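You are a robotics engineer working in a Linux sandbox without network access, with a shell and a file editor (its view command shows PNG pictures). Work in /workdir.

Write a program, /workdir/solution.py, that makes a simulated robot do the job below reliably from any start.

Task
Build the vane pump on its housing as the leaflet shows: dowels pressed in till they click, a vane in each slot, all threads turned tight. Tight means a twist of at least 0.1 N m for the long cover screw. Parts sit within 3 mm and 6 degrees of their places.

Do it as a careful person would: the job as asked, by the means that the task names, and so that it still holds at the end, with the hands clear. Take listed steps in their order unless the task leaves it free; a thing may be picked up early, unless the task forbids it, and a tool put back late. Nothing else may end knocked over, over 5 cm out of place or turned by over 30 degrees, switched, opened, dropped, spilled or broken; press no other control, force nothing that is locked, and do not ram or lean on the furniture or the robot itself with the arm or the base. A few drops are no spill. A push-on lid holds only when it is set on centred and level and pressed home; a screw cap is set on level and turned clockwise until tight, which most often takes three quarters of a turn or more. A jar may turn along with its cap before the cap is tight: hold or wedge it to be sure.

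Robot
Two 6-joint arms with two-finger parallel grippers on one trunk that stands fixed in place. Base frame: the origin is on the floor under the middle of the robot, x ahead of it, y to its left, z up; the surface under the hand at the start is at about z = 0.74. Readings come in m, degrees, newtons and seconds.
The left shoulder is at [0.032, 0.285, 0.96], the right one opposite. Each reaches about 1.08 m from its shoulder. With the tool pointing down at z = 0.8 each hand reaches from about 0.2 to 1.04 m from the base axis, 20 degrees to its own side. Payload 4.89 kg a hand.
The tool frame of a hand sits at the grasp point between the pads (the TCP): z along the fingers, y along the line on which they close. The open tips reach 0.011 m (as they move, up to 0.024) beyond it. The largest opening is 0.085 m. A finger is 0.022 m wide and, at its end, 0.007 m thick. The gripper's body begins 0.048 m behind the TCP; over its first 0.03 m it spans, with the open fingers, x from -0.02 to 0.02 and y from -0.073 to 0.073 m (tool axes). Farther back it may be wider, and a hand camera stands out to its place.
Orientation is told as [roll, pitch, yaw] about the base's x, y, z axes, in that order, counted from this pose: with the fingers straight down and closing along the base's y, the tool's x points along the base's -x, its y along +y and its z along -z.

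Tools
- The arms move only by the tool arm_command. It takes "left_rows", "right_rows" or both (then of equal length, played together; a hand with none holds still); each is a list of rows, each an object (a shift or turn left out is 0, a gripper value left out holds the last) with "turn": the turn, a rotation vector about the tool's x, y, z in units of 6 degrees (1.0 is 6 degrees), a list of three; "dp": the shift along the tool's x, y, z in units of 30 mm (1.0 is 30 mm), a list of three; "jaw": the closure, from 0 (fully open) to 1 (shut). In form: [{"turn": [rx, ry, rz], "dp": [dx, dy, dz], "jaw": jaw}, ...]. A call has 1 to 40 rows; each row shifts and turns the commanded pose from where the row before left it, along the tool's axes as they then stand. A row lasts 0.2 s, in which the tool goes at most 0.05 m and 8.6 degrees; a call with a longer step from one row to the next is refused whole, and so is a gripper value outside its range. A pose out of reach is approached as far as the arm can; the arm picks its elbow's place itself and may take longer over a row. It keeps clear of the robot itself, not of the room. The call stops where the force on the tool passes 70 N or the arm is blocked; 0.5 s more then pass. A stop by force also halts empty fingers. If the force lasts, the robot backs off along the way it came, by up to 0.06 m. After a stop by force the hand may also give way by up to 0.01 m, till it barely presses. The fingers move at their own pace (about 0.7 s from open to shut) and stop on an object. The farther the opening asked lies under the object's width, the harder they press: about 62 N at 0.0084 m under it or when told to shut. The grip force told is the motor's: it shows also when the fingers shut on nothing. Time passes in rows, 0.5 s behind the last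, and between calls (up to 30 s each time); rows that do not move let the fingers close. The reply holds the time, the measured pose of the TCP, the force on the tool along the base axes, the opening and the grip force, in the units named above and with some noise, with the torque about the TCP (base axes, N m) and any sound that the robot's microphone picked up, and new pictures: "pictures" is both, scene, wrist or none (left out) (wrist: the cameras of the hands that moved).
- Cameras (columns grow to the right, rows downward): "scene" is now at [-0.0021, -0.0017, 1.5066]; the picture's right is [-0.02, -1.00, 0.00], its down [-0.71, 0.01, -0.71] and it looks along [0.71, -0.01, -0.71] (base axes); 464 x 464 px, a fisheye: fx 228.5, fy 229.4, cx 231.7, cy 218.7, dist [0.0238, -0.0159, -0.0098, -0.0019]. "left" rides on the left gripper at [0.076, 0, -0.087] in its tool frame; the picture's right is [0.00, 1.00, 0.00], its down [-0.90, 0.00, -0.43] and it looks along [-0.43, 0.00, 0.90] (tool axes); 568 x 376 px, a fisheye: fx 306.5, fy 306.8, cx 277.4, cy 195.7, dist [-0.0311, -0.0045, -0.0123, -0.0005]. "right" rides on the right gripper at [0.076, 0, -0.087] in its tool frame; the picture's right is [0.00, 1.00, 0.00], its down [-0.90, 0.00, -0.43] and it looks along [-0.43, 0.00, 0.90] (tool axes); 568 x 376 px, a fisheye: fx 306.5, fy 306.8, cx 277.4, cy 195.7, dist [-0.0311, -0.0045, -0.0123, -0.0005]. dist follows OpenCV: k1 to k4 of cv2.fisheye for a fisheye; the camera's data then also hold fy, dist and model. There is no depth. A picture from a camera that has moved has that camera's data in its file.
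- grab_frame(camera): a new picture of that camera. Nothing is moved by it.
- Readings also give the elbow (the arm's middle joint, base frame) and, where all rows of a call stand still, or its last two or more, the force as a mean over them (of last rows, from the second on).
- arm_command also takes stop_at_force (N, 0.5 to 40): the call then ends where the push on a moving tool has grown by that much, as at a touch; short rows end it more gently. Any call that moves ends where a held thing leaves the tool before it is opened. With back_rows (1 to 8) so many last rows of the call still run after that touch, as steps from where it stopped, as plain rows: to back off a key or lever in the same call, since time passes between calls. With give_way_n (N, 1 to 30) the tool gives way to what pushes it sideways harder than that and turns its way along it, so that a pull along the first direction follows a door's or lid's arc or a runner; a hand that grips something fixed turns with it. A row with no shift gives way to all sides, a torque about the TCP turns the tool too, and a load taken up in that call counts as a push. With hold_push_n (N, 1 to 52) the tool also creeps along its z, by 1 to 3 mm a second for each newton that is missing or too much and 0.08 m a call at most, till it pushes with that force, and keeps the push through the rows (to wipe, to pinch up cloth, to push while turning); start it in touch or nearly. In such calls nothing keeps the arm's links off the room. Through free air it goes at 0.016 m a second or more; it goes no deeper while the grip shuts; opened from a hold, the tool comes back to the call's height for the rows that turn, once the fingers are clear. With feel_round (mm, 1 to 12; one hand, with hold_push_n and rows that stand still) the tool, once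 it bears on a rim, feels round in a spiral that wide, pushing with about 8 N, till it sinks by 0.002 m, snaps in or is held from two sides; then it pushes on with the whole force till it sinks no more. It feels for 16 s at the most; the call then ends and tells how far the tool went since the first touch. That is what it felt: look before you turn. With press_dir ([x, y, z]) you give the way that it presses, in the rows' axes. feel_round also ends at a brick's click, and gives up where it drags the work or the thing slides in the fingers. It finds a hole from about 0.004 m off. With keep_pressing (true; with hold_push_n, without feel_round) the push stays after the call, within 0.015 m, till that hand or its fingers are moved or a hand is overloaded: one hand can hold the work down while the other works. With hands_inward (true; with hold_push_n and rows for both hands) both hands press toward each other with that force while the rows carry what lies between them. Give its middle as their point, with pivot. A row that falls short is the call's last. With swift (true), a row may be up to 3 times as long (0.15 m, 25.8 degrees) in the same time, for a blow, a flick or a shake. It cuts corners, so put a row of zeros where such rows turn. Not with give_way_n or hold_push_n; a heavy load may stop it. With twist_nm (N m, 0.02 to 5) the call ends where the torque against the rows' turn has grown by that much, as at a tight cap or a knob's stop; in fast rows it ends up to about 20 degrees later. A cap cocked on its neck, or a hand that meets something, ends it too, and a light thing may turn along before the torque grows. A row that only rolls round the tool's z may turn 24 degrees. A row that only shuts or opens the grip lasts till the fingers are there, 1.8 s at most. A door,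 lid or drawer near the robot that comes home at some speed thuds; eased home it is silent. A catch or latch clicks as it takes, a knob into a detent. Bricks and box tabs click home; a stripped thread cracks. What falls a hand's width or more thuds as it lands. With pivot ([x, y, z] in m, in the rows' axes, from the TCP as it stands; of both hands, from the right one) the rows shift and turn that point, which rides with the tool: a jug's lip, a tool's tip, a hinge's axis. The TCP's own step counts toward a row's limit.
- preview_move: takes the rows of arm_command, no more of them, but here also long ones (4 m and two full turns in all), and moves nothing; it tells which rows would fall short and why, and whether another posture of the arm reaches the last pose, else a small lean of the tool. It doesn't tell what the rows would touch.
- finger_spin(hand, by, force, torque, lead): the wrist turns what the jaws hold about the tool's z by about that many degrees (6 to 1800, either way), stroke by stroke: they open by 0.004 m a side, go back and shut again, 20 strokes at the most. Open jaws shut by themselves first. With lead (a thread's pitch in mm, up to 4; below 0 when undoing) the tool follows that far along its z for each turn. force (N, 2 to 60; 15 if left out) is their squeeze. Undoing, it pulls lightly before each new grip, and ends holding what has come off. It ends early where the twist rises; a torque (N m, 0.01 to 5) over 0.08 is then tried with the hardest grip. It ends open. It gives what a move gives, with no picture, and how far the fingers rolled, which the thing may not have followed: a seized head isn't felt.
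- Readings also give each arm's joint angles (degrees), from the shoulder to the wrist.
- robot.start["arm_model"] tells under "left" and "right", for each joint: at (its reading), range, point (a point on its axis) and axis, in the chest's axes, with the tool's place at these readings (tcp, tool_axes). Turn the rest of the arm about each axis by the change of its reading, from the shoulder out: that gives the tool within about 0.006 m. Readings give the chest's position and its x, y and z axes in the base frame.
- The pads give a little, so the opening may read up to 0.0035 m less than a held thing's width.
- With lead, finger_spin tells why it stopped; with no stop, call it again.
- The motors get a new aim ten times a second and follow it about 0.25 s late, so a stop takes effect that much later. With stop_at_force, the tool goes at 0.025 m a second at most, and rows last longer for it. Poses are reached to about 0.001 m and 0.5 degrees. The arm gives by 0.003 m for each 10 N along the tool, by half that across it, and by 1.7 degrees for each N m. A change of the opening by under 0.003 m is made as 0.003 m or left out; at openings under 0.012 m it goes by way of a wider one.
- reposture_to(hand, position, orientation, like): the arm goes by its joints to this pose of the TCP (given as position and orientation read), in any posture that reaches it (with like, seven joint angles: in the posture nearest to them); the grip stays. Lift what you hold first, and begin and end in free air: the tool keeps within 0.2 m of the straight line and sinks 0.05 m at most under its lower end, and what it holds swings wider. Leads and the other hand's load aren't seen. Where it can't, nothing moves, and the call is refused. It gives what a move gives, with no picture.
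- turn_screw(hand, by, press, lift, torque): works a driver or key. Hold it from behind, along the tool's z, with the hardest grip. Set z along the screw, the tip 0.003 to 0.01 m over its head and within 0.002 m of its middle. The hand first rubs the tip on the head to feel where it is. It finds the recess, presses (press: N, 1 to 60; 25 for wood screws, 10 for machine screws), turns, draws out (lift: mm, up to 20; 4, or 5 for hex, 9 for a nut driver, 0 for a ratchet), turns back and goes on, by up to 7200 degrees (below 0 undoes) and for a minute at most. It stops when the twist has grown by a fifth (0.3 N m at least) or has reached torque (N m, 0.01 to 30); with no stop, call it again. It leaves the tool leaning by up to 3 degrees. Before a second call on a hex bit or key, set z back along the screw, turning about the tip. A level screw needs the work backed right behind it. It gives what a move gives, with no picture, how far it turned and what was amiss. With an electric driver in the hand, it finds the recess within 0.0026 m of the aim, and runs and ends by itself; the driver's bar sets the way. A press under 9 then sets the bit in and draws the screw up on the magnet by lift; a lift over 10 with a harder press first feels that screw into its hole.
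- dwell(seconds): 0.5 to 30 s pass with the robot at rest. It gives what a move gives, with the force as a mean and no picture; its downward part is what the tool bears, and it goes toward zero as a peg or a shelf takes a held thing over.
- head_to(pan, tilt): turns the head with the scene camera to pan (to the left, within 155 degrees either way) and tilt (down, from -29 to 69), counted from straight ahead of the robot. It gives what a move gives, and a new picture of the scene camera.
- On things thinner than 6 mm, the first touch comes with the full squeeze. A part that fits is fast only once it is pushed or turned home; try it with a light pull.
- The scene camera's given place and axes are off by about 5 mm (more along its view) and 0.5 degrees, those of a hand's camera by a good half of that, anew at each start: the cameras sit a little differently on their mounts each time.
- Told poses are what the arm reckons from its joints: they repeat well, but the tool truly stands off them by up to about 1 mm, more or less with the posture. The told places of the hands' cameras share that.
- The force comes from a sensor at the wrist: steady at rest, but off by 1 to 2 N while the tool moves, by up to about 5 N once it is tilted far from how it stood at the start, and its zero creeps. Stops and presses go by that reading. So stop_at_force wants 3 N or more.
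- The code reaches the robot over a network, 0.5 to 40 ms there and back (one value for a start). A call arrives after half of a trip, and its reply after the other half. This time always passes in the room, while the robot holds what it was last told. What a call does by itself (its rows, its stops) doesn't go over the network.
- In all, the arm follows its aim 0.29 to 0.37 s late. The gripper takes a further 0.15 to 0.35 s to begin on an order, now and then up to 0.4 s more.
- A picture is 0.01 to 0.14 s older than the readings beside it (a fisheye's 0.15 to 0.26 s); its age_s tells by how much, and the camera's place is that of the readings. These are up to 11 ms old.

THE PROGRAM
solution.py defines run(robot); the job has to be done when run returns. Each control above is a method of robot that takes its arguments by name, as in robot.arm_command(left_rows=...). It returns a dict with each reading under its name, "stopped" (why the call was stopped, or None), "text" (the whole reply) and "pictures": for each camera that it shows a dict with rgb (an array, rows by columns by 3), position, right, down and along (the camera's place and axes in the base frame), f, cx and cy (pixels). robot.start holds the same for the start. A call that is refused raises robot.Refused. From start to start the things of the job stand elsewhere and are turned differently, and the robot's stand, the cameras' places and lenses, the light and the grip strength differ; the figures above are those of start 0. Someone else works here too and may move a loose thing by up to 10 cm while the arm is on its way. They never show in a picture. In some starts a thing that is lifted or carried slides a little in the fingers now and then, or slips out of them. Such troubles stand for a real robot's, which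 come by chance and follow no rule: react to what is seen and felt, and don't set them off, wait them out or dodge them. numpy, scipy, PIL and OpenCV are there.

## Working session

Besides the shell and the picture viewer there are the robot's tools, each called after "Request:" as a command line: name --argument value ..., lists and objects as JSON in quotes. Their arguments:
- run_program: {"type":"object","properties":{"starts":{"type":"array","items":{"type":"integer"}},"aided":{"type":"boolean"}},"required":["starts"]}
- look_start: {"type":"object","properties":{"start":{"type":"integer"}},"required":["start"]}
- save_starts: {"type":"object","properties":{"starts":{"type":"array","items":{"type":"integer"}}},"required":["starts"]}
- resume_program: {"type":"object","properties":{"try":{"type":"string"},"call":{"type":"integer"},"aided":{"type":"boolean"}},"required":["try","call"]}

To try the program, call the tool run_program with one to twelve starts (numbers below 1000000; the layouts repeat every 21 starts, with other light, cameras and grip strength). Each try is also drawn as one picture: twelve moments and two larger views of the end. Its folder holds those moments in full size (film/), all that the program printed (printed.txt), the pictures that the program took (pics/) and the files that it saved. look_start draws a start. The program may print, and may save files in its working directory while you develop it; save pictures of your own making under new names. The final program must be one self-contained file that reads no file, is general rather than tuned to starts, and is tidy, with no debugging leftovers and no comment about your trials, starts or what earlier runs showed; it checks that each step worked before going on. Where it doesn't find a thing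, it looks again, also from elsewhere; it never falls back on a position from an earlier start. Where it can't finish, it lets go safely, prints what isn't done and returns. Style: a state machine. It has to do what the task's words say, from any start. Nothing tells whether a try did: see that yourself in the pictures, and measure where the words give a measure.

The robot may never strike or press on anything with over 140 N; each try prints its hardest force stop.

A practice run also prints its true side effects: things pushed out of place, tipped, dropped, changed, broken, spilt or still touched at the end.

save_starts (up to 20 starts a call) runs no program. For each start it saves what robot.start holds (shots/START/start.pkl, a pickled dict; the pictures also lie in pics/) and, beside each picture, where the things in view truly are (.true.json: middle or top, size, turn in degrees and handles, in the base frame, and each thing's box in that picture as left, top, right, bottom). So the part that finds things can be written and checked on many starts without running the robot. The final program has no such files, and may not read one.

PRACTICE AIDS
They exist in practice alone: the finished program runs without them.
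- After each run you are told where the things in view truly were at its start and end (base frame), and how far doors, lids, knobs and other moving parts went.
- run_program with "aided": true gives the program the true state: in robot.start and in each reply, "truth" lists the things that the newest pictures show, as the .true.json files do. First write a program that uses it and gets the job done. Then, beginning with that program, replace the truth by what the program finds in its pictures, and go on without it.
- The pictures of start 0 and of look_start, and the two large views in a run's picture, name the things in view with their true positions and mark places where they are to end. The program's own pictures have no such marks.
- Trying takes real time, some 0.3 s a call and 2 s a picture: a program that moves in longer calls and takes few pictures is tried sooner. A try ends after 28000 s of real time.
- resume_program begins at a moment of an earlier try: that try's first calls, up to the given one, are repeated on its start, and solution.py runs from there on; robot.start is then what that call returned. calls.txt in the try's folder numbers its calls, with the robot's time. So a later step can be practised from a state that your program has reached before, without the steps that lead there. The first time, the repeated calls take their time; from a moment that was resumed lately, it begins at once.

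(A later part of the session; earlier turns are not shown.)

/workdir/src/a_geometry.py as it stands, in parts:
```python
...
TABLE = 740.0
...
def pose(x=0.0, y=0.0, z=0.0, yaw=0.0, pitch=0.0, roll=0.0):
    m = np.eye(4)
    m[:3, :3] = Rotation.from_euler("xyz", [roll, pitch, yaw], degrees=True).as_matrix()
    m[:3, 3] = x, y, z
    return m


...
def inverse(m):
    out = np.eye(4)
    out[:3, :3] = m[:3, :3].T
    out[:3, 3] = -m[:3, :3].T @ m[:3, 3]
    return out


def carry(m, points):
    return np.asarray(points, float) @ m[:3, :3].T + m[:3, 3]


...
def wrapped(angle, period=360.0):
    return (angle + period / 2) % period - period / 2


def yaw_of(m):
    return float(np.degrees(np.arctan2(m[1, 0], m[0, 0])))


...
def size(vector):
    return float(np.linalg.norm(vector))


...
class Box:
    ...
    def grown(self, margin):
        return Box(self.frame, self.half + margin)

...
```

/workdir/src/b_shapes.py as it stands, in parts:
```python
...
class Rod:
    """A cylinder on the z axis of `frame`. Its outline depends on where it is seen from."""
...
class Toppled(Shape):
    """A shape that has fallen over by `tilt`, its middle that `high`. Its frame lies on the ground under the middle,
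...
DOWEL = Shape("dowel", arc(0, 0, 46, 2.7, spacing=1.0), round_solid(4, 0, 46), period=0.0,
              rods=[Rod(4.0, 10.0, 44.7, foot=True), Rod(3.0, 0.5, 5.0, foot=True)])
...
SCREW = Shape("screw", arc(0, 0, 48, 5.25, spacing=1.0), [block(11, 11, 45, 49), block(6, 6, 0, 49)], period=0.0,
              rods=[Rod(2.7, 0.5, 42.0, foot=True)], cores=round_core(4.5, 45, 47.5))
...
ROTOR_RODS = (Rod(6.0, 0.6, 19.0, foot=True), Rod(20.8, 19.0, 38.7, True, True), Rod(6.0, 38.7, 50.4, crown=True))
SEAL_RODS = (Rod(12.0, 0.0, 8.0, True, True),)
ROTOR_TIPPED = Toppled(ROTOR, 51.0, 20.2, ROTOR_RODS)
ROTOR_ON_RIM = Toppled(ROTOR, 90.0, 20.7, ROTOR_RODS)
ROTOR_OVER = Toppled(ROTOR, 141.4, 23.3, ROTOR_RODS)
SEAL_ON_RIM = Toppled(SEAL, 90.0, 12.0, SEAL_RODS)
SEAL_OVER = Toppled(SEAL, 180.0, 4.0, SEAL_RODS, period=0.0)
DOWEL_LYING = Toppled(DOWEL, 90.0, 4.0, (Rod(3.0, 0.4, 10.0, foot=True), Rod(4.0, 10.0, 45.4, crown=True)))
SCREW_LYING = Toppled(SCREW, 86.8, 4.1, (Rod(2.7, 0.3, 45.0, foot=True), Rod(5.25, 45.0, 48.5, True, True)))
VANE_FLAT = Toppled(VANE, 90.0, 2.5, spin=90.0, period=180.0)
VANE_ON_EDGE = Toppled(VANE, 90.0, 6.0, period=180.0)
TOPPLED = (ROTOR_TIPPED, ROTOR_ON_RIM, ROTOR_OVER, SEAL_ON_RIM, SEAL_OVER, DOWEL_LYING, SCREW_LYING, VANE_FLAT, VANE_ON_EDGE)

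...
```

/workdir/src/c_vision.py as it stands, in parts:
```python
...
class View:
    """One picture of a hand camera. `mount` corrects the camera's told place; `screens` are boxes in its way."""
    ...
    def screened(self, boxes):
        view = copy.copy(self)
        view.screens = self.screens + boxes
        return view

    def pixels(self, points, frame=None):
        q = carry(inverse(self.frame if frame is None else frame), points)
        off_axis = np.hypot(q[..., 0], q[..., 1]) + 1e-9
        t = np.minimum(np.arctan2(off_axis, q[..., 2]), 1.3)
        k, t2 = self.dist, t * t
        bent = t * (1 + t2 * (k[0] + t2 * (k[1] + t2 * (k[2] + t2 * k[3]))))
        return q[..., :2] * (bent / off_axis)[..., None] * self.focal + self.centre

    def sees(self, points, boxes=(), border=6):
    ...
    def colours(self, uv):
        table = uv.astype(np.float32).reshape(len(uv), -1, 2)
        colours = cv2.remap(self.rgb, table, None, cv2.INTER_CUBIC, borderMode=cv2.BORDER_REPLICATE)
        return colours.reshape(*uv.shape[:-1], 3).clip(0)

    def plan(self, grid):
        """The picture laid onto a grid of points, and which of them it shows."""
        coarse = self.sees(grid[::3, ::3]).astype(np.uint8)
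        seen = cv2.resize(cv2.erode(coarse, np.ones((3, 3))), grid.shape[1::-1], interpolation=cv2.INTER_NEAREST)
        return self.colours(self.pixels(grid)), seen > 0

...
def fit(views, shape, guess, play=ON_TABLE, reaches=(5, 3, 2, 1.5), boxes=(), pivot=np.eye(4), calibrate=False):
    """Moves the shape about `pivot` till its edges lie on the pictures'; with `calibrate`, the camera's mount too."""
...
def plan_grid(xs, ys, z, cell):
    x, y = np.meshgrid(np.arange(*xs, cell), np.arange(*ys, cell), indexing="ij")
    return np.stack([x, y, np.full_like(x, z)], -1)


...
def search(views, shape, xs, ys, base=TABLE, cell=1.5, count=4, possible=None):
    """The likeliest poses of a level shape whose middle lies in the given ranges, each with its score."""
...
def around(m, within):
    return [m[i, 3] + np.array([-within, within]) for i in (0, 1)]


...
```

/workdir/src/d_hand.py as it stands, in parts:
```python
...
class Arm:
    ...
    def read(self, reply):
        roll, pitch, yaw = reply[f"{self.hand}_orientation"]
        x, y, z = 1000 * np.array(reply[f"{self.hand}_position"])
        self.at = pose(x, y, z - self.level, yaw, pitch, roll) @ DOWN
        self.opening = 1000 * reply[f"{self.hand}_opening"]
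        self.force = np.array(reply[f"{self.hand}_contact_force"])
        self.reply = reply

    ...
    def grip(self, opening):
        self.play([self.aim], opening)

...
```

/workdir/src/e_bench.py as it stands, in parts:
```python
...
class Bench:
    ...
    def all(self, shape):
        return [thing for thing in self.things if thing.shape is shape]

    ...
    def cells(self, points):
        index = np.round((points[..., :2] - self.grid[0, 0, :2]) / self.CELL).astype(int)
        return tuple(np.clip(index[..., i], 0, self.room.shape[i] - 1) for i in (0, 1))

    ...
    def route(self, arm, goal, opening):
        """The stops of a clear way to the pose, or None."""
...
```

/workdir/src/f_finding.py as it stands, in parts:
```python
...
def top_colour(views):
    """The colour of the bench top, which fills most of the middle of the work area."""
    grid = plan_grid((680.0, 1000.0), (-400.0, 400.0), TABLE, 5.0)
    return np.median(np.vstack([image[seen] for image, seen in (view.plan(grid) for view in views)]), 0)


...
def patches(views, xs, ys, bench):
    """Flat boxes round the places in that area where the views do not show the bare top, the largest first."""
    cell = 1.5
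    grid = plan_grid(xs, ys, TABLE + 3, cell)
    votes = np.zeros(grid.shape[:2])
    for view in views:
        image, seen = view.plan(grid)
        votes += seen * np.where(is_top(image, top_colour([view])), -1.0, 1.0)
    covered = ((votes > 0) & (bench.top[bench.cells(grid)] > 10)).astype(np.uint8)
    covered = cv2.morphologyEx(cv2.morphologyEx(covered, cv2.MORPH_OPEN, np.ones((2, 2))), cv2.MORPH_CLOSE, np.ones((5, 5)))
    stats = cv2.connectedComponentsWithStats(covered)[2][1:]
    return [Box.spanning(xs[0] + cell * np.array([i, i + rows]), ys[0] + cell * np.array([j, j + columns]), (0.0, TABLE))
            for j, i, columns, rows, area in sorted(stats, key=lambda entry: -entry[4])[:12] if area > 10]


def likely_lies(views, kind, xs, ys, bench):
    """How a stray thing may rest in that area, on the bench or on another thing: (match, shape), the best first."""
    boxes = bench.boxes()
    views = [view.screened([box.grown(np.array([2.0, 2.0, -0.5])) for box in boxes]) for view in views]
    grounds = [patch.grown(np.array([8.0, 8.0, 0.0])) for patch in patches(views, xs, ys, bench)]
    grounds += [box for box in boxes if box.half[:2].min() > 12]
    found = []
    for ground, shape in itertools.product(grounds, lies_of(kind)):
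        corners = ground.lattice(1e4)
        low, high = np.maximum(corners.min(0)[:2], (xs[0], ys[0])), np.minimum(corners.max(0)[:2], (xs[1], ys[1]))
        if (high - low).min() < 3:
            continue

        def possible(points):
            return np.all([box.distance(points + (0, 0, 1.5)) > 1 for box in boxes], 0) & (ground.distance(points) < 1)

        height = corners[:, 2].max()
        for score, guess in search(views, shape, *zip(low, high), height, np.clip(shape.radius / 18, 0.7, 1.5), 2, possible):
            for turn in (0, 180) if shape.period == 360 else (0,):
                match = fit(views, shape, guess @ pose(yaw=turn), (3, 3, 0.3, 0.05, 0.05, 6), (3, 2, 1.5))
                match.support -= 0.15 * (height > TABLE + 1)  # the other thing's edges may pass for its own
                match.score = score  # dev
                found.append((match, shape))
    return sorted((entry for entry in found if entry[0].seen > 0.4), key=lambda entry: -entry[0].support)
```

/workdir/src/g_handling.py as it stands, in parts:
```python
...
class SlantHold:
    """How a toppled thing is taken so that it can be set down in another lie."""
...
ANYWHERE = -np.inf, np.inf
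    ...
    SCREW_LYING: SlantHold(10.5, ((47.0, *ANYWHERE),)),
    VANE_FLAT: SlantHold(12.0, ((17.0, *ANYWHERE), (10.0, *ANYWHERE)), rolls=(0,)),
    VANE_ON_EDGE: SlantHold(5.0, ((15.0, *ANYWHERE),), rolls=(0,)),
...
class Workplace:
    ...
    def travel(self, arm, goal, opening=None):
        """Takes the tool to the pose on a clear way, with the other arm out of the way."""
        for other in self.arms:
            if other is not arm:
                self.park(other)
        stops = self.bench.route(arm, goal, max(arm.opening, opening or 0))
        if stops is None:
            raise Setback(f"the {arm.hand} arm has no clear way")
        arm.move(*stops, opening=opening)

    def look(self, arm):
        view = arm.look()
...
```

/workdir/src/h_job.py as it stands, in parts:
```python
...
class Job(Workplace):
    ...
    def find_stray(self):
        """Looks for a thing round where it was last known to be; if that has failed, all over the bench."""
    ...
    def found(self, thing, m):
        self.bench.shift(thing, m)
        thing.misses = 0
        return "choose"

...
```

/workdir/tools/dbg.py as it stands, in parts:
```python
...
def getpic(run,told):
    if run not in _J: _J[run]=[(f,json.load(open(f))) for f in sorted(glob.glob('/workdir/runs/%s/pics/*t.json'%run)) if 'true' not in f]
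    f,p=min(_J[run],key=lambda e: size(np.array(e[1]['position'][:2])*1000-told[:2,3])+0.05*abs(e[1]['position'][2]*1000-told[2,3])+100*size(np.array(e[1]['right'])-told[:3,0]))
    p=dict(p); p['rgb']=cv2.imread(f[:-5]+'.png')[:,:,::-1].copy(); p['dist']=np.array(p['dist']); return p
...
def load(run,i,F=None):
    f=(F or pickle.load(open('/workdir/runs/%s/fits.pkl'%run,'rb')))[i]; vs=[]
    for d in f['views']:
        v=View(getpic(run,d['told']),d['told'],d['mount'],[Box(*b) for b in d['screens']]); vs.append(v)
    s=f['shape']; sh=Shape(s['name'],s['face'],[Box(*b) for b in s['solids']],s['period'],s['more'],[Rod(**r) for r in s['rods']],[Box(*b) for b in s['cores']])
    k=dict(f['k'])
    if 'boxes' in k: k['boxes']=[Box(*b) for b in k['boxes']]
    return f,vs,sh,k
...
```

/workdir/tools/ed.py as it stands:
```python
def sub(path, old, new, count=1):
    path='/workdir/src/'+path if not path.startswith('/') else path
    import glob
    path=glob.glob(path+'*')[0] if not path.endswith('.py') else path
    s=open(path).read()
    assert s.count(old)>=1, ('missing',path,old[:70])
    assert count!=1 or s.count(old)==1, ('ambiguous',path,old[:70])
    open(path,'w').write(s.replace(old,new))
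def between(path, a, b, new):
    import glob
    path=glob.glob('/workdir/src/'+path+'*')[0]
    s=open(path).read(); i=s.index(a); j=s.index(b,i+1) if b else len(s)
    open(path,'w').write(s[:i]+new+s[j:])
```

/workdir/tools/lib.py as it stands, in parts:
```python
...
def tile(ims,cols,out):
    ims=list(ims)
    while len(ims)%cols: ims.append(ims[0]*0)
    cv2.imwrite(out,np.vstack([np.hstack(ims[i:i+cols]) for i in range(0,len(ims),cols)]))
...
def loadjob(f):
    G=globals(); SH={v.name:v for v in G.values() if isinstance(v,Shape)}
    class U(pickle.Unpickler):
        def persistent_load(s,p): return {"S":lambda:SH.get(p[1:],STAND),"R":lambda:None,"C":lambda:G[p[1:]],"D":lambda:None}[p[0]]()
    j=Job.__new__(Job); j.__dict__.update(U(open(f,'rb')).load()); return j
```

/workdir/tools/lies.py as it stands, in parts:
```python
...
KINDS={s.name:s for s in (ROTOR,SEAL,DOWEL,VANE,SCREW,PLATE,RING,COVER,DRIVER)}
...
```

```bash
cd /workdir; for s in 2 4 6 8 10 12; do echo "-- $s"; grep -E 'DROP|lies|!!|Error' runs/039_start$s/log.txt | awk '/DROP/{printf "\n%s",substr($0,index($0,"DROP")+5,16)} /!!/{printf " %s",$0} /lies/{n++; if (n%2==1||1) {split($0,a,"lies "); if (last!=substr(a[2],index(a[2]," "))) printf " | %s",a[2]; last=substr(a[2],index(a[2]," "))}}'; echo; done | cut -c1-150
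```

```text
-- 2

dowel row 0 from | 1 dowel [([834, 328, 744], 129.0, 90)]
vane row 1 from  | 3 vane [([757, -43, 742], -167.0, 90)]
screw row 3 from | 5 screw [([789, -35, 744], 0.0, 86)]
vane row 0 from  | 7 vane [([744, -78, 742], 80.0, 90)]
dowel row 1 from | 9 dowel [([825, 338, 744], 127.0, 90)]
vane row 0 from  | 11 vane [([810, -92, 742], 102.0, 90)]
screw row 0 from | 13 screw [([814, -199, 744], 60.0, 86)]
lip seal row 0 f | 15 lip seal [([911, 437, 744], -46.0, 0)]
vane row 3 from  | 17 vane [([836, 10, 746], -151.0, 90)]
rotor row 0 from | 19 rotor [([784, 262, 763], -53.0, 143)]
-- 4

dowel row 2 from | 1 dowel [([817, 233, 744], 149.0, 90)]
vane row 2 from  | 3 vane [([796, -33, 742], -85.0, 90)]
screw row 0 from | 5 screw [([832, -149, 744], -151.0, 86)]
vane row 3 from  | 7 vane [([782, -80, 750], 29.0, 0)]
dowel row 1 from | 9 dowel [([845, 294, 744], 180.0, 90)]
vane row 0 from  | 11 vane [([766, -143, 742], -25.0, 90)]
screw row 1 from | 13 screw [([743, -152, 744], 39.0, 86)]
lip seal row 1 f | 15 lip seal [([699, -39, 744], -111.0, 0)]
vane row 0 from  | 17 vane [([878, -34, 757], 86.0, 90)]
rotor row 2 from | 19 rotor [([774, 109, 760], -56.0, 51)]
-- 6

dowel row 3 from | 1 dowel [([836, 113, 744], 131.0, 90)]
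vane row 0 from  | 3 vane [([894, -126, 757], -75.0, 90)]
screw row 0 from | 5 screw [([827, -222, 744], -49.0, 86)]
vane row 3 from  | 7 vane [([826, -128, 750], 31.0, 0)]
dowel row 1 from | 9 dowel [([860, 188, 744], 142.0, 90)]
vane row 3 from  | 11 vane [([845, -119, 742], -93.0, 90)]
screw row 1 from  209 #42  !! collect: the right arm has no clear way
lip seal row 2 f | 13 lip seal [([807, 48, 752], 53.0, 90)]
vane row 1 from  | 15 vane [([912, -116, 753], 5.0, 90)]
rotor row 2 from | 17 rotor [([728, 156, 760], 12.0, 51)]
-- 8
   37 #14  !! calibrate: the left arm has no clear way
dowel row 1 from | 1 dowel [([840, 130, 744], 6.0, 90)]
vane row 1 from  | 3 vane [([831, -137, 742], -73.0, 90)]
screw row 3 from | 5 screw [([767, -170, 744], 33.0, 86)]
vane row 1 from  | 7 vane [([704, -205, 746], -171.0, 90)]
dowel row 3 from | 9 dowel [([805, 65, 744], 8.0, 90)]
vane row 1 from  | 11 vane [([749, -248, 742], -160.0, 90)]
screw row 0 from  230 #49  !! collect: the right arm has no clear way
lip seal row 0 f | 13 lip seal [([725, 211, 744], -102.0, 0)]
vane row 2 from  | 15 vane [([843, -145, 746], 19.0, 68)]
rotor row 0 from  303 #63  !! collect: the rotor is not where it was
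-- 10

dowel row 2 from | 1 dowel [([844, 67, 744], -9.0, 90)]
vane row 0 from  | 3 vane [([881, -177, 753], 6.0, 90)]
screw row 2 from | 5 screw [([906, -281, 753], -162.0, 80)]
vane row 0 from  | 7 vane [([900, -227, 753], 87.0, 90)]
dowel row 2 from | 9 dowel [([858, 142, 744], -32.0, 90)]
vane row 1 from  | 11 vane [([933, -220, 756], 0.0, 49)]
screw row 0 from  219 #45  !! collect: the right arm has no clear way
lip seal row 1 f  250 #56  !! collect: the lip seal is not where it was
vane row 1 from  | 13 vane [([898, -147, 750], 15.0, 0)]
rotor row 1 from | 15 rotor [([771, 315, 763], -119.0, 143)]
-- 12

dowel row 1 from | 1 dowel [([868, 208, 744], 159.0, 90)]
vane row 0 from  | 3 vane [([846, -65, 742], 85.0, 90)]
screw row 3 from | 5 screw [([823, -89, 744], -137.0, 86)]
vane row 0 from  | 7 vane [([852, -117, 742], -171.0, 90)]
dowel row 2 from | 9 dowel [([840, 197, 744], 144.0, 90)]
vane row 1 from  | 11 vane [([826, -168, 742], 20.0, 90)]
screw row 1 from | 13 screw [([923, -320, 765], 36.0, 178)]
lip seal row 1 f | 15 lip seal [([839, 19, 744], 114.0, 0)]
vane row 1 from  | 17 vane [([930, -80, 754], 0.0, 0)]
rotor row 2 from | 19 rotor [([881, -15, 761], -93.0, 90)]
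```

```bash
cd /workdir/tools; cat > e1.py <<'E'
from ed import *
sub('g_','''        stops = self.bench.route(arm, goal, max(arm.opening, opening or 0))
        if stops is None:
''','''        stops = self.bench.route(arm, goal, max(arm.opening, opening or 0))
        if stops is None and opening is not None and opening < arm.opening:
            arm.grip(opening)
            stops = self.bench.route(arm, goal, opening)
        if stops is None:
''')
sub('f_','''    return np.median(np.vstack([image[seen] for image, seen in (view.plan(grid) for view in views)]), 0)''','''    shown = np.vstack([image[seen] for image, seen in (view.plan(grid) for view in views)])
    return np.median(shown if len(shown) > 500 else views[0].rgb.reshape(-1, 3), 0)''')
sub('f_','bench.top[bench.cells(grid)] > 10)).astype','bench.top[bench.cells(grid)] > 20)).astype')
E
python e1.py
cat > t27.py <<'E'
from lies import *
import re
def cases(kind,near=True,run='039'):
    for d in sorted(glob.glob('/workdir/runs/%s_*'%run)):
        for f in sorted(glob.glob(d+'/lies_*.pkl')):
            e=pickle.load(open(f,'rb'))
            if e['kind']==kind and (np.ptp(e['xs'])<100)==near and e['truth']: yield os.path.basename(d),int(f[-6:-4])
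def loadcase(run,n):
    d=pickle.load(open('/workdir/runs/%s/lies_%02d.pkl'%(run,int(n)),'rb'))
    vs=[View(getpic(run,v['told']),v['told'],v['mount'],[Box(*b) for b in v['screens']]) for v in d['views']]
    j=loadjob(sorted(glob.glob('/workdir/runs/%s/snap_*find_stray.pkl'%run))[0]); boxes=[Box(*b) for b in d['boxes']]
    j.bench.boxes=lambda ignore=(): boxes
    return vs,KINDS[d['kind']],d['xs'],d['ys'],d['truth'][0],j.bench
def ortho(v,c,yaw,z,S=5,L=32,Wd=12):
    a,b=np.meshgrid(np.arange(-L,L,1/S),np.arange(-Wd,Wd,1/S))
    g=carry(pose(c[0],c[1],z,yaw),np.stack([a,b,0*a],-1))
    return v.colours(v.pixels(g)).clip(0,255).astype(np.uint8)[...,::-1].copy()
if __name__=='__main__':
    ims=[]
    for kind in sys.argv[1:]:
      for run,n in list(cases(kind))[::2]:
        vs,k,xs,ys,t,b=loadcase(run,n)
        row=[ortho(v,t[0],t[1]+90,t[0][2]+1) for v in vs]; row+=[row[0]*0]*(3-len(row)) if row else []
        ims+=row
    tile(ims,3,'/workdir/view/a.png')
E
python t27.py dowel screw
```

```text
(no output)
```

View /workdir/view/a.png

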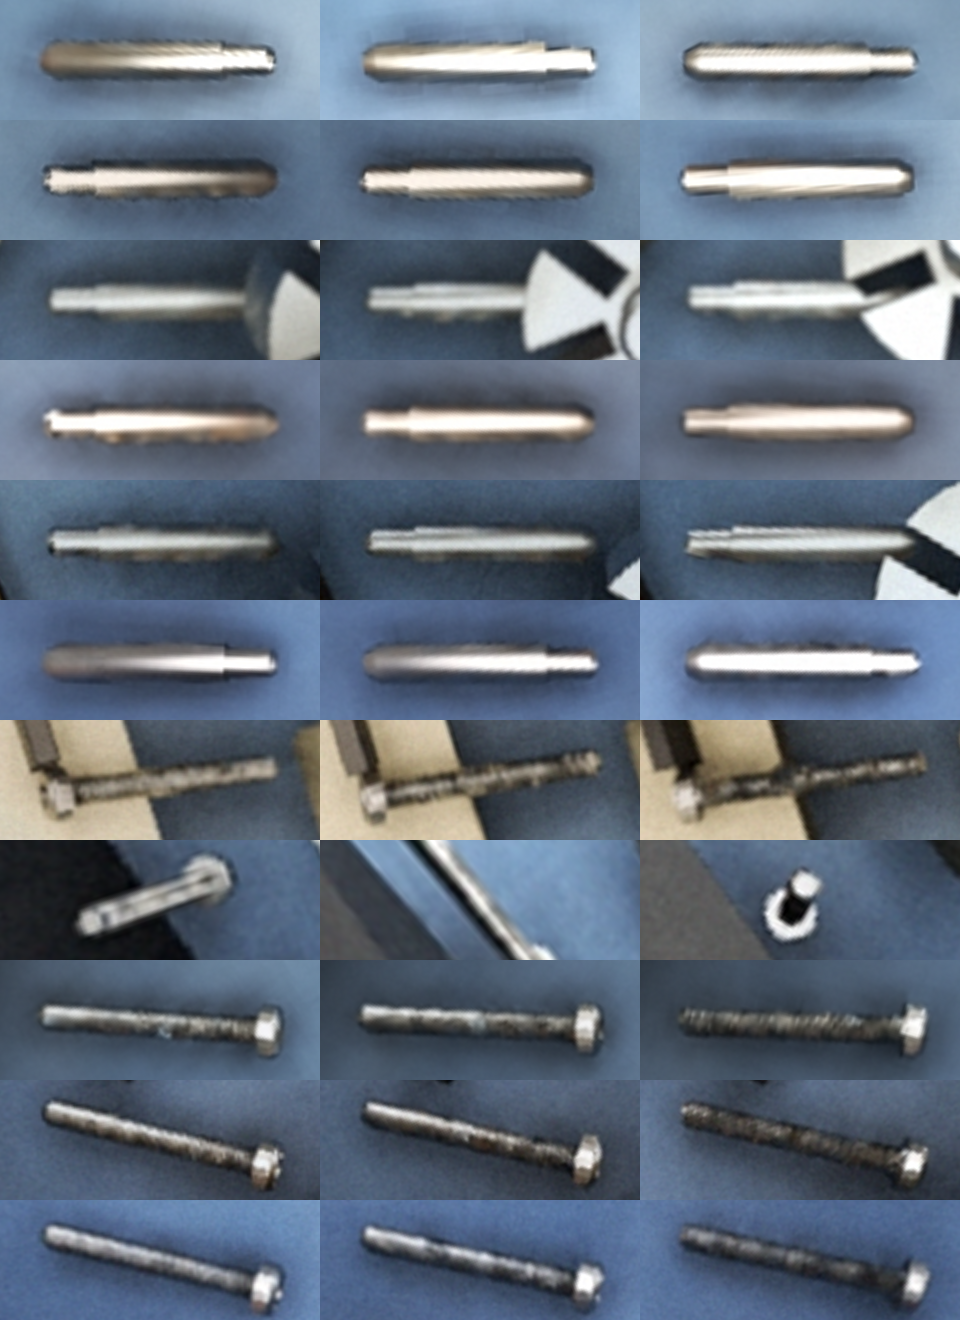

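```bash
cd /workdir/tools; cat > t28.py <<'E'
from t27 import *
from multiprocessing import Pool
def one(a):
    run,n=a; vs,k,xs,ys,t,b=loadcase(run,n)
    if not vs: return f'{run[4:]}:{n} no views'
    t0=time.time(); r=likely_lies(vs,k,xs,ys,b)
    def c(m,s): return carry(m.pose@s.lie,(0,0,k.height/2))
    out=[]
    for m,s in r:
        d=c(m,s)-t[0]
        if all(size(c(m,s)-o[0])>3 or o[2] is not s or abs(wrapped(yaw_of(m.pose)-o[3],s.period or 1))>20 for o in out): out.append((c(m,s),'%s%s%.0f d%.1f y%.0f %.2f'%('*' if size(d)<3 else '','^' if m.pose[2,3]>741 else '',s.tilt+s.height/1e3,size(d),wrapped(yaw_of(m.pose)-t[1],90),m.support),s,yaw_of(m.pose)))
    return f'{run[9:]:>2}:{n:<2} z{t[0][2]} t{t[2]:<3} v{len(vs)} '+' | '.join(o[1] for o in out[:3])
if __name__=='__main__':
    near=sys.argv[1]=='near'
    for kind in sys.argv[2:]:
        print(kind)
        with Pool(6) as p: print('\n'.join(p.map(one,list(cases(kind,near)))))
E
nproc; OMP_NUM_THREADS=1 OPENBLAS_NUM_THREADS=1 python t28.py near dowel screw vane 'lip seal' rotor
```

```text
2
dowel
10:2  z744 t90  v3 *90 d1.1 y3 0.61 | *90 d1.3 y2 0.60 | 90 d14.2 y3 0.41
10:10 z744 t90  v3 *90 d1.9 y-1 0.48 | *90 d1.9 y-0 0.46 | 90 d14.6 y5 0.20
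12:2  z744 t90  v3 *90 d2.0 y2 0.49 | *90 d1.8 y0 0.40 | 0 d19.4 y21 0.30
12:10 z744 t90  v3 *90 d2.7 y-1 0.48 | *90 d2.3 y-3 0.43 | 90 d14.4 y-2 0.29
 2:2  z744 t90  v3 *90 d1.2 y-1 0.54 | *90 d1.2 y-3 0.47 | 90 d14.7 y-4 0.29
 2:10 z744 t90  v3 *90 d1.0 y2 0.54 | *90 d1.1 y4 0.43 | 90 d14.6 y2 0.33
 4:2  z744 t90  v3 *90 d1.3 y-1 0.23 | *90 d1.1 y0 0.21 | 90 d15.6 y-5 0.16
 4:10 z744 t90  v3 *90 d2.1 y2 0.45 | *90 d2.1 y-2 0.40 | 90 d13.9 y0 0.27
 6:2  z744 t90  v3 *90 d2.6 y-2 0.39 | 90 d14.1 y-0 0.38 | 90 d13.5 y-2 0.36
 6:10 z744 t90  v3 90 d3.1 y-2 0.43 | 90 d3.1 y1 0.41 | 0 d23.7 y38 0.18
 8:2  z744 t90  v3 *90 d2.2 y2 0.52 | *90 d1.9 y1 0.39 | 90 d15.3 y-0 0.27
 8:10 z744 t90  v3 *90 d1.6 y-0 0.41 | *90 d1.2 y-1 0.38 | 90 d13.5 y-8 0.24
screw
10:6  z753 t80  v3 ^87 d4.9 y-9 0.30 | 87 d10.5 y-4 0.30 | ^87 d5.1 y-10 0.25
12:6  z744 t86  v3 *87 d0.5 y-14 0.73 | *87 d0.5 y-15 0.48 | 87 d14.6 y-19 0.29
12:14 z765 t178 v3 *0 d2.3 y-36 0.45 | 0 d3.3 y-36 0.34 | 87 d25.5 y-38 0.28
 2:6  z744 t86  v3 87 d3.7 y13 0.34 | 87 d3.7 y12 0.29 | 87 d11.0 y13 0.26
 2:14 z744 t86  v3 *87 d1.1 y3 0.72 | *87 d1.6 y3 0.45 | 87 d16.2 y10 0.31
 4:6  z744 t86  v3 *87 d0.4 y4 0.48 | *87 d0.5 y6 0.38 | 87 d16.0 y4 0.26
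 4:14 z744 t86  v3 *87 d0.4 y13 0.69 | *87 d0.5 y12 0.48 | 87 d15.6 y24 0.33
 6:6  z744 t86  v3 *87 d1.1 y17 0.51 | *87 d1.1 y17 0.34 | 87 d16.0 y13 0.20
 8:6  z744 t86  v3 *87 d0.5 y13 0.69 | *87 d0.6 y12 0.43 | 87 d15.0 y12 0.28
vane
10:4  z753 t90  v3 *^90 d1.5 y-1 0.63 | ^90 d6.7 y-6 0.38 | ^90 d13.2 y-3 0.22
10:8  z753 t90  v3 *^90 d1.6 y0 0.74 | ^0 d15.4 y7 0.38 | ^90 d6.4 y0 0.37
10:12 z756 t49  v3 ^90 d7.6 y1 0.30 | ^0 d9.4 y-1 0.14 | ^90 d14.6 y-0 0.14
10:14 z750 t0   v3 *0 d0.8 y-1 0.93 | 90 d5.1 y-1 0.55 | 0 d4.7 y-0 0.41
12:4  z742 t90  v3 *90 d0.8 y-2 0.84 | 90 d5.5 y3 0.35 | 90 d6.8 y2 0.29
12:8  z742 t90  v3 *90 d0.7 y0 0.86 | 90 d6.1 y-0 0.39 | 0 d11.3 y-5 0.34
12:12 z742 t90  v3 *90 d0.6 y1 0.89 | 90 d4.8 y-0 0.48 | 0 d10.8 y1 0.42
12:18 z754 t0   v3 ^0 d7.9 y1 0.22 | ^90 d7.5 y1 0.22 | ^90 d12.8 y-0 0.15
 2:4  z742 t90  v3 *90 d1.0 y-0 0.80 | 0 d11.3 y-1 0.39 | 90 d5.2 y1 0.36
 2:8  z742 t90  v3 *90 d0.6 y1 0.82 | 90 d6.1 y-0 0.29 | 0 d11.0 y-7 0.22
 2:12 z742 t90  v3 *90 d1.0 y0 0.59 | 0 d10.9 y2 0.44 | 90 d6.5 y-2 0.35
 2:18 z746 t90  v3 *90 d0.1 y1 0.82 | 0 d5.9 y11 0.39 | 90 d4.4 y-1 0.32
 4:4  z742 t90  v3 *90 d0.7 y0 0.82 | 90 d5.6 y1 0.36 | 90 d5.3 y-1 0.35
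 4:8  z750 t0   v3 *0 d0.5 y-1 0.87 | 90 d5.8 y-1 0.48 | 0 d4.5 y-1 0.36
 4:12 z742 t90  v3 *90 d0.7 y0 0.85 | 90 d5.3 y0 0.33 | 0 d10.8 y3 0.31
 4:18 z757 t90  v3 *^90 d0.9 y9 0.73 | ^0 d6.3 y8 0.38 | ^90 d3.2 y9 0.34
 6:4  z757 t90  v3 *^90 d1.1 y-11 0.55 | ^0 d7.7 y-15 0.38 | ^90 d3.0 y-21 0.28
 6:8  z750 t0   v3 *0 d0.4 y-1 0.87 | 90 d5.5 y-4 0.44 | 0 d4.1 y-7 0.34
 6:12 z742 t90  v3 *90 d0.8 y1 0.70 | 90 d5.6 y1 0.40 | 0 d10.5 y2 0.36
 6:16 z753 t90  v3 *^90 d1.4 y-0 0.61 | ^0 d19.0 y2 0.41 | ^90 d18.4 y-0 0.40
 8:4  z742 t90  v3 *90 d0.7 y-0 0.88 | 90 d5.3 y-0 0.50 | 0 d10.7 y1 0.49
 8:8  z746 t90  v3 *90 d0.7 y-0 0.85 | 0 d6.6 y-0 0.38 | 0 d6.6 y0 0.34
 8:12 z742 t90  v3 *90 d0.5 y0 0.78 | 90 d4.8 y4 0.39 | 0 d11.1 y-3 0.37
 8:16 z746 t68  v3 90 d14.7 y-1 0.76 | 90 d3.5 y-2 0.67 | 90 d15.1 y-19 0.26
lip seal
12:16 z744 t0   v3 
 2:16 z744 t0   v3 *0 d0.4 y-44 1.00 | 90 d16.7 y-41 0.41 | 90 d16.6 y-41 0.38
 4:16 z744 t0   v3 *0 d0.3 y21 1.00 | *180 d0.3 y21 0.58 | 180 d6.1 y21 0.37
 6:14 z752 t90  v3 *90 d0.6 y1 0.93 | *90 d0.6 y1 0.92 | 90 d7.9 y-4 0.32
 8:14 z744 t0   v3 *0 d0.7 y12 1.00 | *180 d0.6 y12 0.50 | 0 d4.5 y12 0.31
rotor
10:16 z763 t143 v3 *141 d0.7 y-20 0.68 | 51 d4.4 y-7 0.42 | 0 d5.4 y31 0.31
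12:20 z761 t90  v3 *90 d0.4 y0 0.66 | 141 d3.4 y11 0.41 | *90 d0.6 y2 0.39
 2:20 z763 t143 v3 *141 d1.8 y23 0.51 | 51 d6.0 y19 0.38 | 0 d5.9 y-30 0.26
 4:20 z760 t51  v3 *51 d0.2 y20 0.61 | 141 d3.3 y5 0.25 | 141 d3.3 y5 0.25
 6:18 z760 t51  v3 *51 d0.8 y18 0.56 | 141 d3.7 y-1 0.36 | *51 d2.4 y18 0.26
```

```bash
cd /workdir/tools; cat > t29.py <<'E'
from t27 import *
def hued(v,off):
    w=copy.copy(v); w.rgb=(GAIN*v.rgb/(v.rgb.sum(-1,keepdims=True)+off)).astype(np.float32); return w
GAIN=float(sys.argv[1]); OFF=float(sys.argv[2])
ims=[]
DL=Toppled(DOWEL, 90.0, 4.0, (Rod(2.9, 0.4, 9.5, foot=True), Rod(3.8, 11.0, 42.0), Rod(2.7,45.3,45.5,crown=True)))
for kind in sys.argv[3:]:
  for run,n in list(cases(kind)):
    vs,k,xs,ys,t,b=loadcase(run,n)
    if abs(t[2]-88)>3: continue
    sh=DL if kind=='dowel' else SCREW_LYING
    boxes=[x.grown(np.array([2,2,-.5])) for x in b.boxes()]
    hs=[hued(v,OFF).screened(boxes) for v in vs]
    g=search(hs,sh,*around(pose(*t[0]),14),TABLE,1.3,1)
    if not g: print(run,n,'none'); continue
    rs=[fit(hs,sh,g[0][1]@pose(yaw=y),(3,3,.3,.05,.05,6),(4,3,2,1.5)) for y in (0,180)]
    rs.sort(key=lambda r:-r.support); r=rs[0]
    print(run[9:],n,'%.2f'%g[0][0],np.round(inverse(r.pose)@np.array([*t[0],1]),1)[:2],'y%.0f'%wrapped(yaw_of(r.pose)-t[1],90),'%.2f %.2f'%(r.support,rs[1].support))
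    ims.append(np.hstack([ortho(vs[1],r.pose[:3,3],yaw_of(r.pose),745,4),ortho(hs[1],r.pose[:3,3],yaw_of(r.pose),745,4)*0+(ortho(hued(vs[1],OFF).__class__.__call__ and hs[1],r.pose[:3,3],yaw_of(r.pose),745,4))]))
tile([i[:,:256] for i in ims],4,'/workdir/view/a.png')
E
python t29.py 700 20 dowel screw
```

```text
10 2 0.54 [-0.5  0.3] y-1 0.58 0.58
10 10 0.52 [-0.4  0. ] y2 0.64 0.61
12 2 0.55 [0.3 0.4] y-1 0.66 0.65
12 10 0.56 [-0.8 -0.2] y1 0.72 0.70
2 2 0.32 [-0.5 -0.3] y1 0.87 0.78
2 10 0.33 [ 0.1 -0.5] y2 0.92 0.76
4 2 0.53 [-0.4  0.6] y0 0.76 0.74
4 10 0.49 [-0.3  0. ] y1 0.76 0.69
6 2 0.45 [-0.8 -0.6] y1 0.80 0.78
6 10 0.53 [ 0.5 -0.2] y2 0.77 0.72
8 2 0.55 [-0.2  0.3] y-1 0.60 0.54
8 10 0.55 [-1.1 -0.7] y1 0.57 0.55
12 6 0.43 [-0.2  0.4] y-16 0.52 0.33
2 6 0.40 [ 0.1 -0.8] y13 0.51 0.30
2 14 0.45 [ 0.1 -0.6] y4 0.60 0.36
4 6 0.34 [-0.5  0.2] y2 0.60 0.36
4 14 0.43 [-0.2  0.6] y12 0.57 0.38
6 6 0.43 [-0.2  0.6] y13 0.47 0.31
8 6 0.41 [-0.3  0.3] y11 0.44 0.30
```

View /workdir/view/a.png

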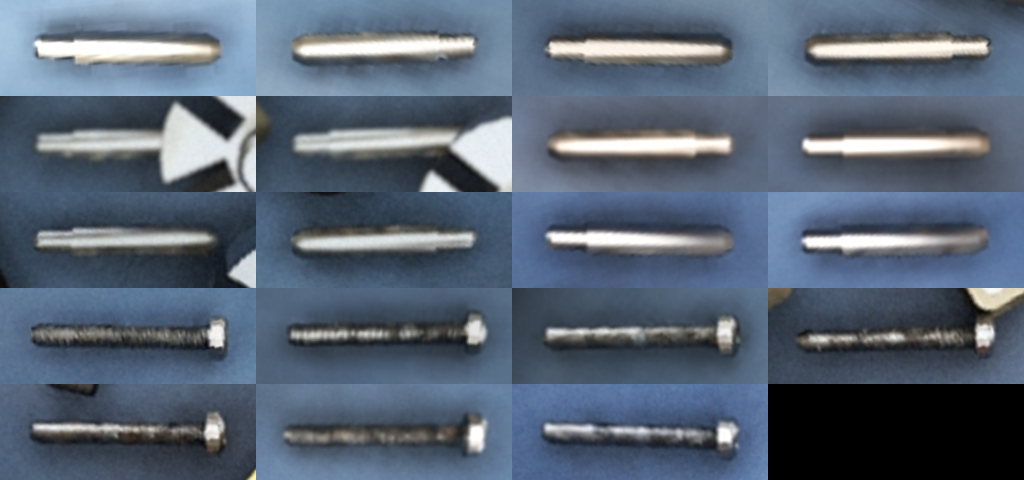

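```bash
cd /workdir/tools; cat >> t29.py <<'E'
E
python - <<'E'
s=open('t29.py').read()
s=s.replace("    ims.append(","""    def prof(v,s0,s1):
        a,b=np.meshgrid(np.arange(s0,s1+.01,.5),np.arange(-4.5,4.6,.5)); g=carry(r.pose,np.stack([a,b,0*a+4.5],-1))
        return v.colours(v.pixels(g)).mean(1) if v.sees(g.reshape(-1,3)).all() else None
    rs_=[v.screened(boxes) for v in vs]
    def step(side,views):
        d=[np.abs(p-q).mean() for p,q in ((prof(v,*sorted((side*9,side*11.5))),prof(v,*sorted((side*14.5,side*17)))) for v in views) if p is not None and q is not None]
        return np.mean(d) if d else np.nan
    def width(side):
        d=[prof(v,*sorted((side*14.5,side*19))) for v in hs]; e=[prof(v,*sorted((side*5,side*11))) for v in hs]
        return np.mean([(p[:,2]-p[:,0]).mean()-(q[:,2]-q[:,0]).mean() for p,q in zip(d,e) if p is not None and q is not None] or [np.nan])
    print('       step %.1f %.1f hue %.1f %.1f  width %.1f %.1f'%(step(-1,rs_),step(1,rs_),step(-1,hs),step(1,hs),width(-1),width(1)))
    ims.append(""")
open('t29.py','w').write(s)
E
python t29.py 700 20 dowel | grep step
```

```text
       step 24.7 12.0 hue 6.7 3.0  width 16.2 -7.1
       step 10.7 20.5 hue 4.0 7.0  width -3.0 16.2
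       step 25.1 14.5 hue 8.8 2.7  width 18.5 2.8
       step 11.5 25.7 hue 2.5 8.2  width 2.0 18.9
       step 20.2 nan hue 6.8 nan  width 19.2 nan
       step 22.1 nan hue 6.3 nan  width 18.4 nan
       step 9.3 23.3 hue 3.2 7.8  width -3.7 16.0
       step 18.7 11.0 hue 6.5 3.8  width 16.3 -7.5
       step 20.2 nan hue 7.8 nan  width 18.1 nan
       step 13.8 17.1 hue 4.1 9.0  width nan 22.6
       step 21.8 11.0 hue 7.0 3.6  width 17.7 0.5
       step 22.4 11.4 hue 7.0 3.2  width 15.0 4.7
```

```bash
cd /workdir/tools; cat > e1.py <<'E'
from ed import *
sub('c_','''    def pixels(self, points, frame=None):''','''    def unshaded(self):
        """The view with hues alone, in which neither shadows nor highlights make edges."""
        view = copy.copy(self)
        view.rgb = 700 * self.rgb / (self.rgb.sum(-1, keepdims=True) + 20)
        return view

    def pixels(self, points, frame=None):''')
sub('b_','''(Rod(3.0, 0.4, 10.0, foot=True), Rod(4.0, 10.0, 45.4, crown=True)))''','''(Rod(2.9, 0.4, 9.5, foot=True), Rod(3.8, 11.0, 42.0), Rod(2.7, 45.0, 45.5, crown=True)))''')
sub('b_','''SCREW_LYING = Toppled(SCREW, 86.8, 4.1, (Rod(2.7, 0.3, 45.0, foot=True), Rod(5.25, 45.0, 48.5, True, True)))
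''','''SCREW_LYING = Toppled(SCREW, 86.8, 4.1, SCREW_RODS)
SCREW_OVER = Toppled(SCREW, 180.0, 24.5, SCREW_RODS, period=0.0)
''')
sub('b_','''SEAL_RODS = (''','''SCREW_RODS = (Rod(2.7, 0.3, 45.0, foot=True), Rod(5.25, 45.0, 48.5, True, True))
SEAL_RODS = (''')
sub('b_','''TOPPLED = (ROTOR_TIPPED, ROTOR_ON_RIM, ROTOR_OVER, SEAL_ON_RIM, SEAL_OVER, DOWEL_LYING, SCREW_LYING, VANE_FLAT, VANE_ON_EDGE)''','''TOPPLED = (ROTOR_TIPPED, ROTOR_ON_RIM, ROTOR_OVER, SEAL_ON_RIM, SEAL_OVER, DOWEL_LYING, SCREW_LYING, SCREW_OVER,
           VANE_FLAT, VANE_ON_EDGE)''')
sub('g_','''    VANE_FLAT: Slant''','''    SCREW_OVER: SlantHold(5.6, ((12.0, *ANYWHERE),), rolls=(0,)),
    VANE_FLAT: Slant''')
sub('f_','''def likely_lies''','''def shoulder_step(views, m):
    """How clearly a dowel that lies so gets thinner where its stub should begin."""
    sides = [carry(m, plan_grid(xs, (-4.5, 4.6), 4.5, 0.5)) for xs in ((-17.0, -14.4), (-11.5, -8.9))]
    steps = [np.abs(np.subtract(*(view.colours(view.pixels(side)).mean(0) for side in sides))).mean()
             for view in views if view.sees(np.vstack(sides)).all()]
    return np.mean(steps or [5.2])


def likely_lies''')
between('f_','''        height = corners[:, 2].max()''','''    return sorted((entry''','''        height = corners[:, 2].max()
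        on_thing = height > TABLE + 1
        shown = unshaded if shape in (DOWEL_LYING, SCREW_LYING) and not on_thing else views
        for score, guess in search(shown, shape, *zip(low, high), height, np.clip(shape.radius / 18, 0.7, 1.5), 2, possible):
            for turn in (0, 180) if shape.period == 360 else (0,):
                match = fit(shown, shape, guess @ pose(yaw=turn), (3, 3, 0.3, 0.05, 0.05, 6), (4, 3, 2, 1.5))
                if shape is DOWEL_LYING:
                    match.pose = max(match.pose, match.pose @ pose(yaw=180), key=lambda m: shoulder_step(unshaded, m))
                match.support -= 0.15 * on_thing  # whose edges may pass for its own
                match.score = score  # dev
                found.append((match, shape))
''')
sub('f_','''    grounds = [patch''','''    unshaded = [view.unshaded() for view in views]
    grounds = [patch''')
E
python e1.py; export OMP_NUM_THREADS=1 OPENBLAS_NUM_THREADS=1; sed -i 's/Pool(6)/Pool(2)/' t28.py; python t28.py near screw | cut -c1-80;  time python t28.py wide dowel screw vane 'lip seal' rotor | cut -c1-90
```

```text
screw
10:6  z753 t80  v3 87 d13.0 y-6 0.44 | ^87 d4.4 y-8 0.34 | 180 d13.9 y-18 0.26
12:6  z744 t86  v3 *87 d0.5 y-16 0.54 | *87 d0.5 y-17 0.33 | 87 d13.7 y-17 0.25
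12:14 z765 t178 v3 *180 d0.9 y-36 0.73 | *0 d1.5 y-36 0.52 | 0 d4.4 y-36 0.44
 2:6  z744 t86  v3 *87 d0.9 y13 0.53 | *87 d0.7 y13 0.30 | 87 d14.0 y13 0.18
 2:14 z744 t86  v3 *87 d0.6 y4 0.59 | *87 d0.8 y2 0.34 | 87 d15.7 y3 0.27
 4:6  z744 t86  v3 87 d3.7 y3 0.41 | *87 d2.5 y1 0.35 | 87 d13.3 y1 0.30
 4:14 z744 t86  v3 *87 d0.6 y12 0.60 | *87 d0.7 y13 0.39 | 0 d20.8 y-39 0.33
 6:6  z744 t86  v3 *87 d0.2 y11 0.47 | *87 d0.4 y10 0.26 | 87 d14.2 y16 0.24
 8:6  z744 t86  v3 *87 d0.4 y12 0.55 | *87 d0.5 y14 0.33 | 87 d15.9 y12 0.21
dowel
10:1  z744 t90  v3 *90 d0.3 y3 0.59 | ^90 d162.4 y9 0.52 | ^0 d202.4 y9 0.50
10:9  z744 t90  v3 *90 d0.8 y2 0.80 | 90 d76.1 y24 0.71 | ^90 d179.2 y29 0.52
12:1  z744 t90  v3 *90 d0.8 y-1 0.75 | ^90 d246.9 y26 0.68 | 0 d25.4 y21 0.66
12:9  z744 t90  v3 90 d29.8 y14 0.83 | *90 d1.1 y-2 0.73 | ^90 d193.0 y35 0.56
 2:1  z744 t90  v3 *90 d0.5 y0 0.99 | 90 d14.1 y1 0.58 | ^90 d52.0 y-41 0.50
 2:9  z744 t90  v3 *90 d0.8 y-0 1.00 | 90 d176.6 y-45 0.91 | 90 d15.5 y2 0.79
 4:1  z744 t90  v3 *90 d0.5 y0 0.93 | ^90 d138.3 y30 0.51 | 90 d13.2 y0 0.50
 4:9  z744 t90  v3 *90 d0.2 y0 0.96 | 90 d66.4 y-31 0.94 | 90 d13.2 y0 0.55
 6:1  z744 t90  v3 *90 d1.1 y2 0.93 | 90 d15.3 y3 0.57 | ^90 d168.5 y-42 0.54
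 6:9  z744 t90  v3 *90 d0.8 y2 0.89 | *90 d0.7 y-1 0.85 | 90 d79.5 y-9 0.76
 8:1  z744 t90  v3 *90 d1.3 y1 0.75 | ^90 d199.7 y-8 0.53 | ^90 d88.6 y-6 0.49
 8:9  z744 t90  v3 90 d75.4 y-3 0.81 | 90 d236.4 y40 0.66 | *90 d1.7 y-1 0.60
screw
10:5  z753 t80  v3 87 d13.4 y-7 0.76 | 87 d26.1 y-8 0.74 | 87 d25.4 y-8 0.60
12:5  z744 t86  v3 *87 d0.5 y-17 0.64 | 180 d26.8 y-43 0.59 | 0 d197.0 y-43 0.51
12:13 z765 t178 v3 *180 d0.9 y-36 0.82 | *0 d1.4 y-36 0.68 | 87 d256.5 y-8 0.51
 2:5  z744 t86  v3 *87 d0.8 y14 0.75 | *87 d1.0 y13 0.58 | ^180 d105.2 y-0 0.48
 2:13 z744 t86  v3 *87 d1.2 y5 0.81 | 0 d167.5 y30 0.69 | *87 d1.2 y5 0.59
 4:5  z744 t86  v3 *87 d0.6 y0 0.81 | ^87 d170.1 y-31 0.57 | *87 d0.8 y1 0.55
 4:13 z744 t86  v3 *87 d0.7 y15 0.81 | 87 d91.0 y-10 0.57 | *87 d0.9 y14 0.56
 6:5  z744 t86  v3 *87 d1.0 y15 0.68 | *87 d0.5 y15 0.55 | 180 d29.0 y-41 0.43
 8:5  z744 t86  v3 *87 d0.9 y13 0.62 | 180 d27.2 y-33 0.61 | 0 d29.8 y-33 0.56
vane
10:3  z753 t90  v3 90 d238.9 y-13 0.94 | 90 d247.4 y-13 0.88 | 0 d235.0 y-13 0.85
10:7  z753 t90  v3 90 d288.4 y-3 0.84 | *^90 d1.6 y-1 0.75 | ^90 d53.3 y8 0.74
10:11 z756 t49  v3 90 d73.3 y12 0.84 | ^90 d67.4 y6 0.78 | ^90 d35.3 y-6 0.67
10:13 z750 t0   v3 *0 d0.7 y1 0.91 | 90 d212.2 y-25 0.88 | 90 d220.6 y-25 0.78
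12:3  z742 t90  v3 *90 d0.5 y0 0.97 | 90 d4.9 y2 0.70 | ^90 d175.2 y26 0.59
12:7  z742 t90  v3 90 d52.9 y-16 0.98 | *90 d0.5 y0 0.96 | 90 d50.0 y21 0.82
12:11 z742 t90  v3 *90 d0.7 y0 0.98 | 90 d105.4 y-25 0.96 | 90 d57.2 y-10 0.96
12:17 z754 t0   v3 90 d85.8 y-5 0.92 | 90 d136.3 y21 0.91 | 90 d87.3 y10 0.90
 2:3  z742 t90  v3 *90 d0.9 y-2 0.87 | 90 d5.5 y-4 0.59 | ^90 d72.5 y-3 0.53
 2:7  z742 t90  v3 90 d36.5 y22 0.86 | *90 d0.5 y0 0.86 | 90 d39.1 y21 0.71
 2:11 z742 t90  v3 90 d71.3 y-0 0.90 | 90 d67.7 y-24 0.84 | *90 d1.3 y0 0.80
 2:17 z746 t90  v3 90 d127.0 y-40 0.83 | *90 d0.3 y-1 0.71 | 90 d95.3 y-19 0.71
 4:3  z742 t90  v3 *90 d0.7 y1 0.92 | 90 d4.9 y4 0.76 | 90 d5.7 y-1 0.61
 4:7  z750 t0   v3 *0 d0.5 y0 0.91 | 90 d49.5 y-22 0.91 | 90 d52.0 y-20 0.80
 4:11 z742 t90  v3 *90 d0.7 y1 0.97 | 90 d113.6 y27 0.93 | 0 d65.6 y-35 0.84
 4:17 z757 t90  v3 90 d157.0 y-21 0.92 | 90 d83.3 y10 0.91 | 0 d106.6 y34 0.87
 6:3  z757 t90  v3 *^90 d1.5 y-11 0.63 | ^0 d5.2 y-12 0.59 | ^90 d209.9 y-2 0.53
 6:7  z750 t0   v3 *0 d0.5 y-2 0.88 | ^90 d68.5 y-28 0.72 | 90 d80.7 y15 0.66
 6:11 z742 t90  v3 0 d22.6 y36 0.87 | *90 d1.1 y2 0.86 | 90 d17.6 y38 0.70
 6:15 z753 t90  v3 90 d67.0 y-6 0.85 | 0 d86.6 y28 0.78 | *^90 d1.6 y-1 0.78
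 8:3  z742 t90  v3 *90 d0.6 y-0 0.91 | 90 d5.3 y-1 0.55 | ^90 d175.9 y26 0.51
 8:7  z746 t90  v3 90 d144.2 y7 0.94 | *90 d1.0 y-0 0.76 | 90 d69.5 y41 0.73
 8:11 z742 t90  v3 *90 d0.7 y-2 0.92 | 90 d138.2 y-3 0.89 | 90 d62.7 y-10 0.87
 8:15 z746 t68  v3 90 d3.5 y-0 0.92 | 90 d15.2 y-2 0.86 | 90 d152.2 y-9 0.85
lip seal
12:15 z744 t0   v3 90 d43.4 y-28 0.90 | 90 d43.4 y-28 0.89 | 90 d97.4 y-31 0.65
 2:15 z744 t0   v3 *0 d0.6 y-44 0.94 | 0 d4.2 y-44 0.57 | 90 d121.3 y-7 0.54
 4:15 z744 t0   v3 *0 d0.5 y21 1.00 | 90 d126.4 y-16 0.68 | 90 d126.4 y-16 0.67
 6:13 z752 t90  v3 *90 d2.8 y1 0.80 | *90 d2.9 y1 0.77 | ^180 d177.8 y37 0.51
 8:13 z744 t0   v3 *0 d0.6 y12 1.00 | 90 d155.9 y25 0.69 | 90 d155.8 y25 0.68
rotor
10:15 z763 t143 v3 *141 d0.6 y-17 0.71 | 51 d4.0 y-3 0.61 | 0 d9.0 y25 0.60
12:19 z761 t90  v3 *90 d0.8 y-0 0.69 | 141 d3.3 y-38 0.53 | 90 d30.4 y-2 0.45
 2:19 z763 t143 v3 *141 d2.0 y22 0.68 | 51 d4.6 y8 0.59 | ^90 d200.6 y-36 0.56
 4:19 z760 t51  v3 *51 d0.7 y19 0.75 | 141 d5.2 y21 0.65 | 141 d167.1 y22 0.51
 6:17 z760 t51  v3 0 d18.2 y41 0.68 | 51 d10.6 y-9 0.62 | 141 d10.7 y-5 0.59
real	3m32.475s
user	6m38.121s
sys	0m1.048s
```

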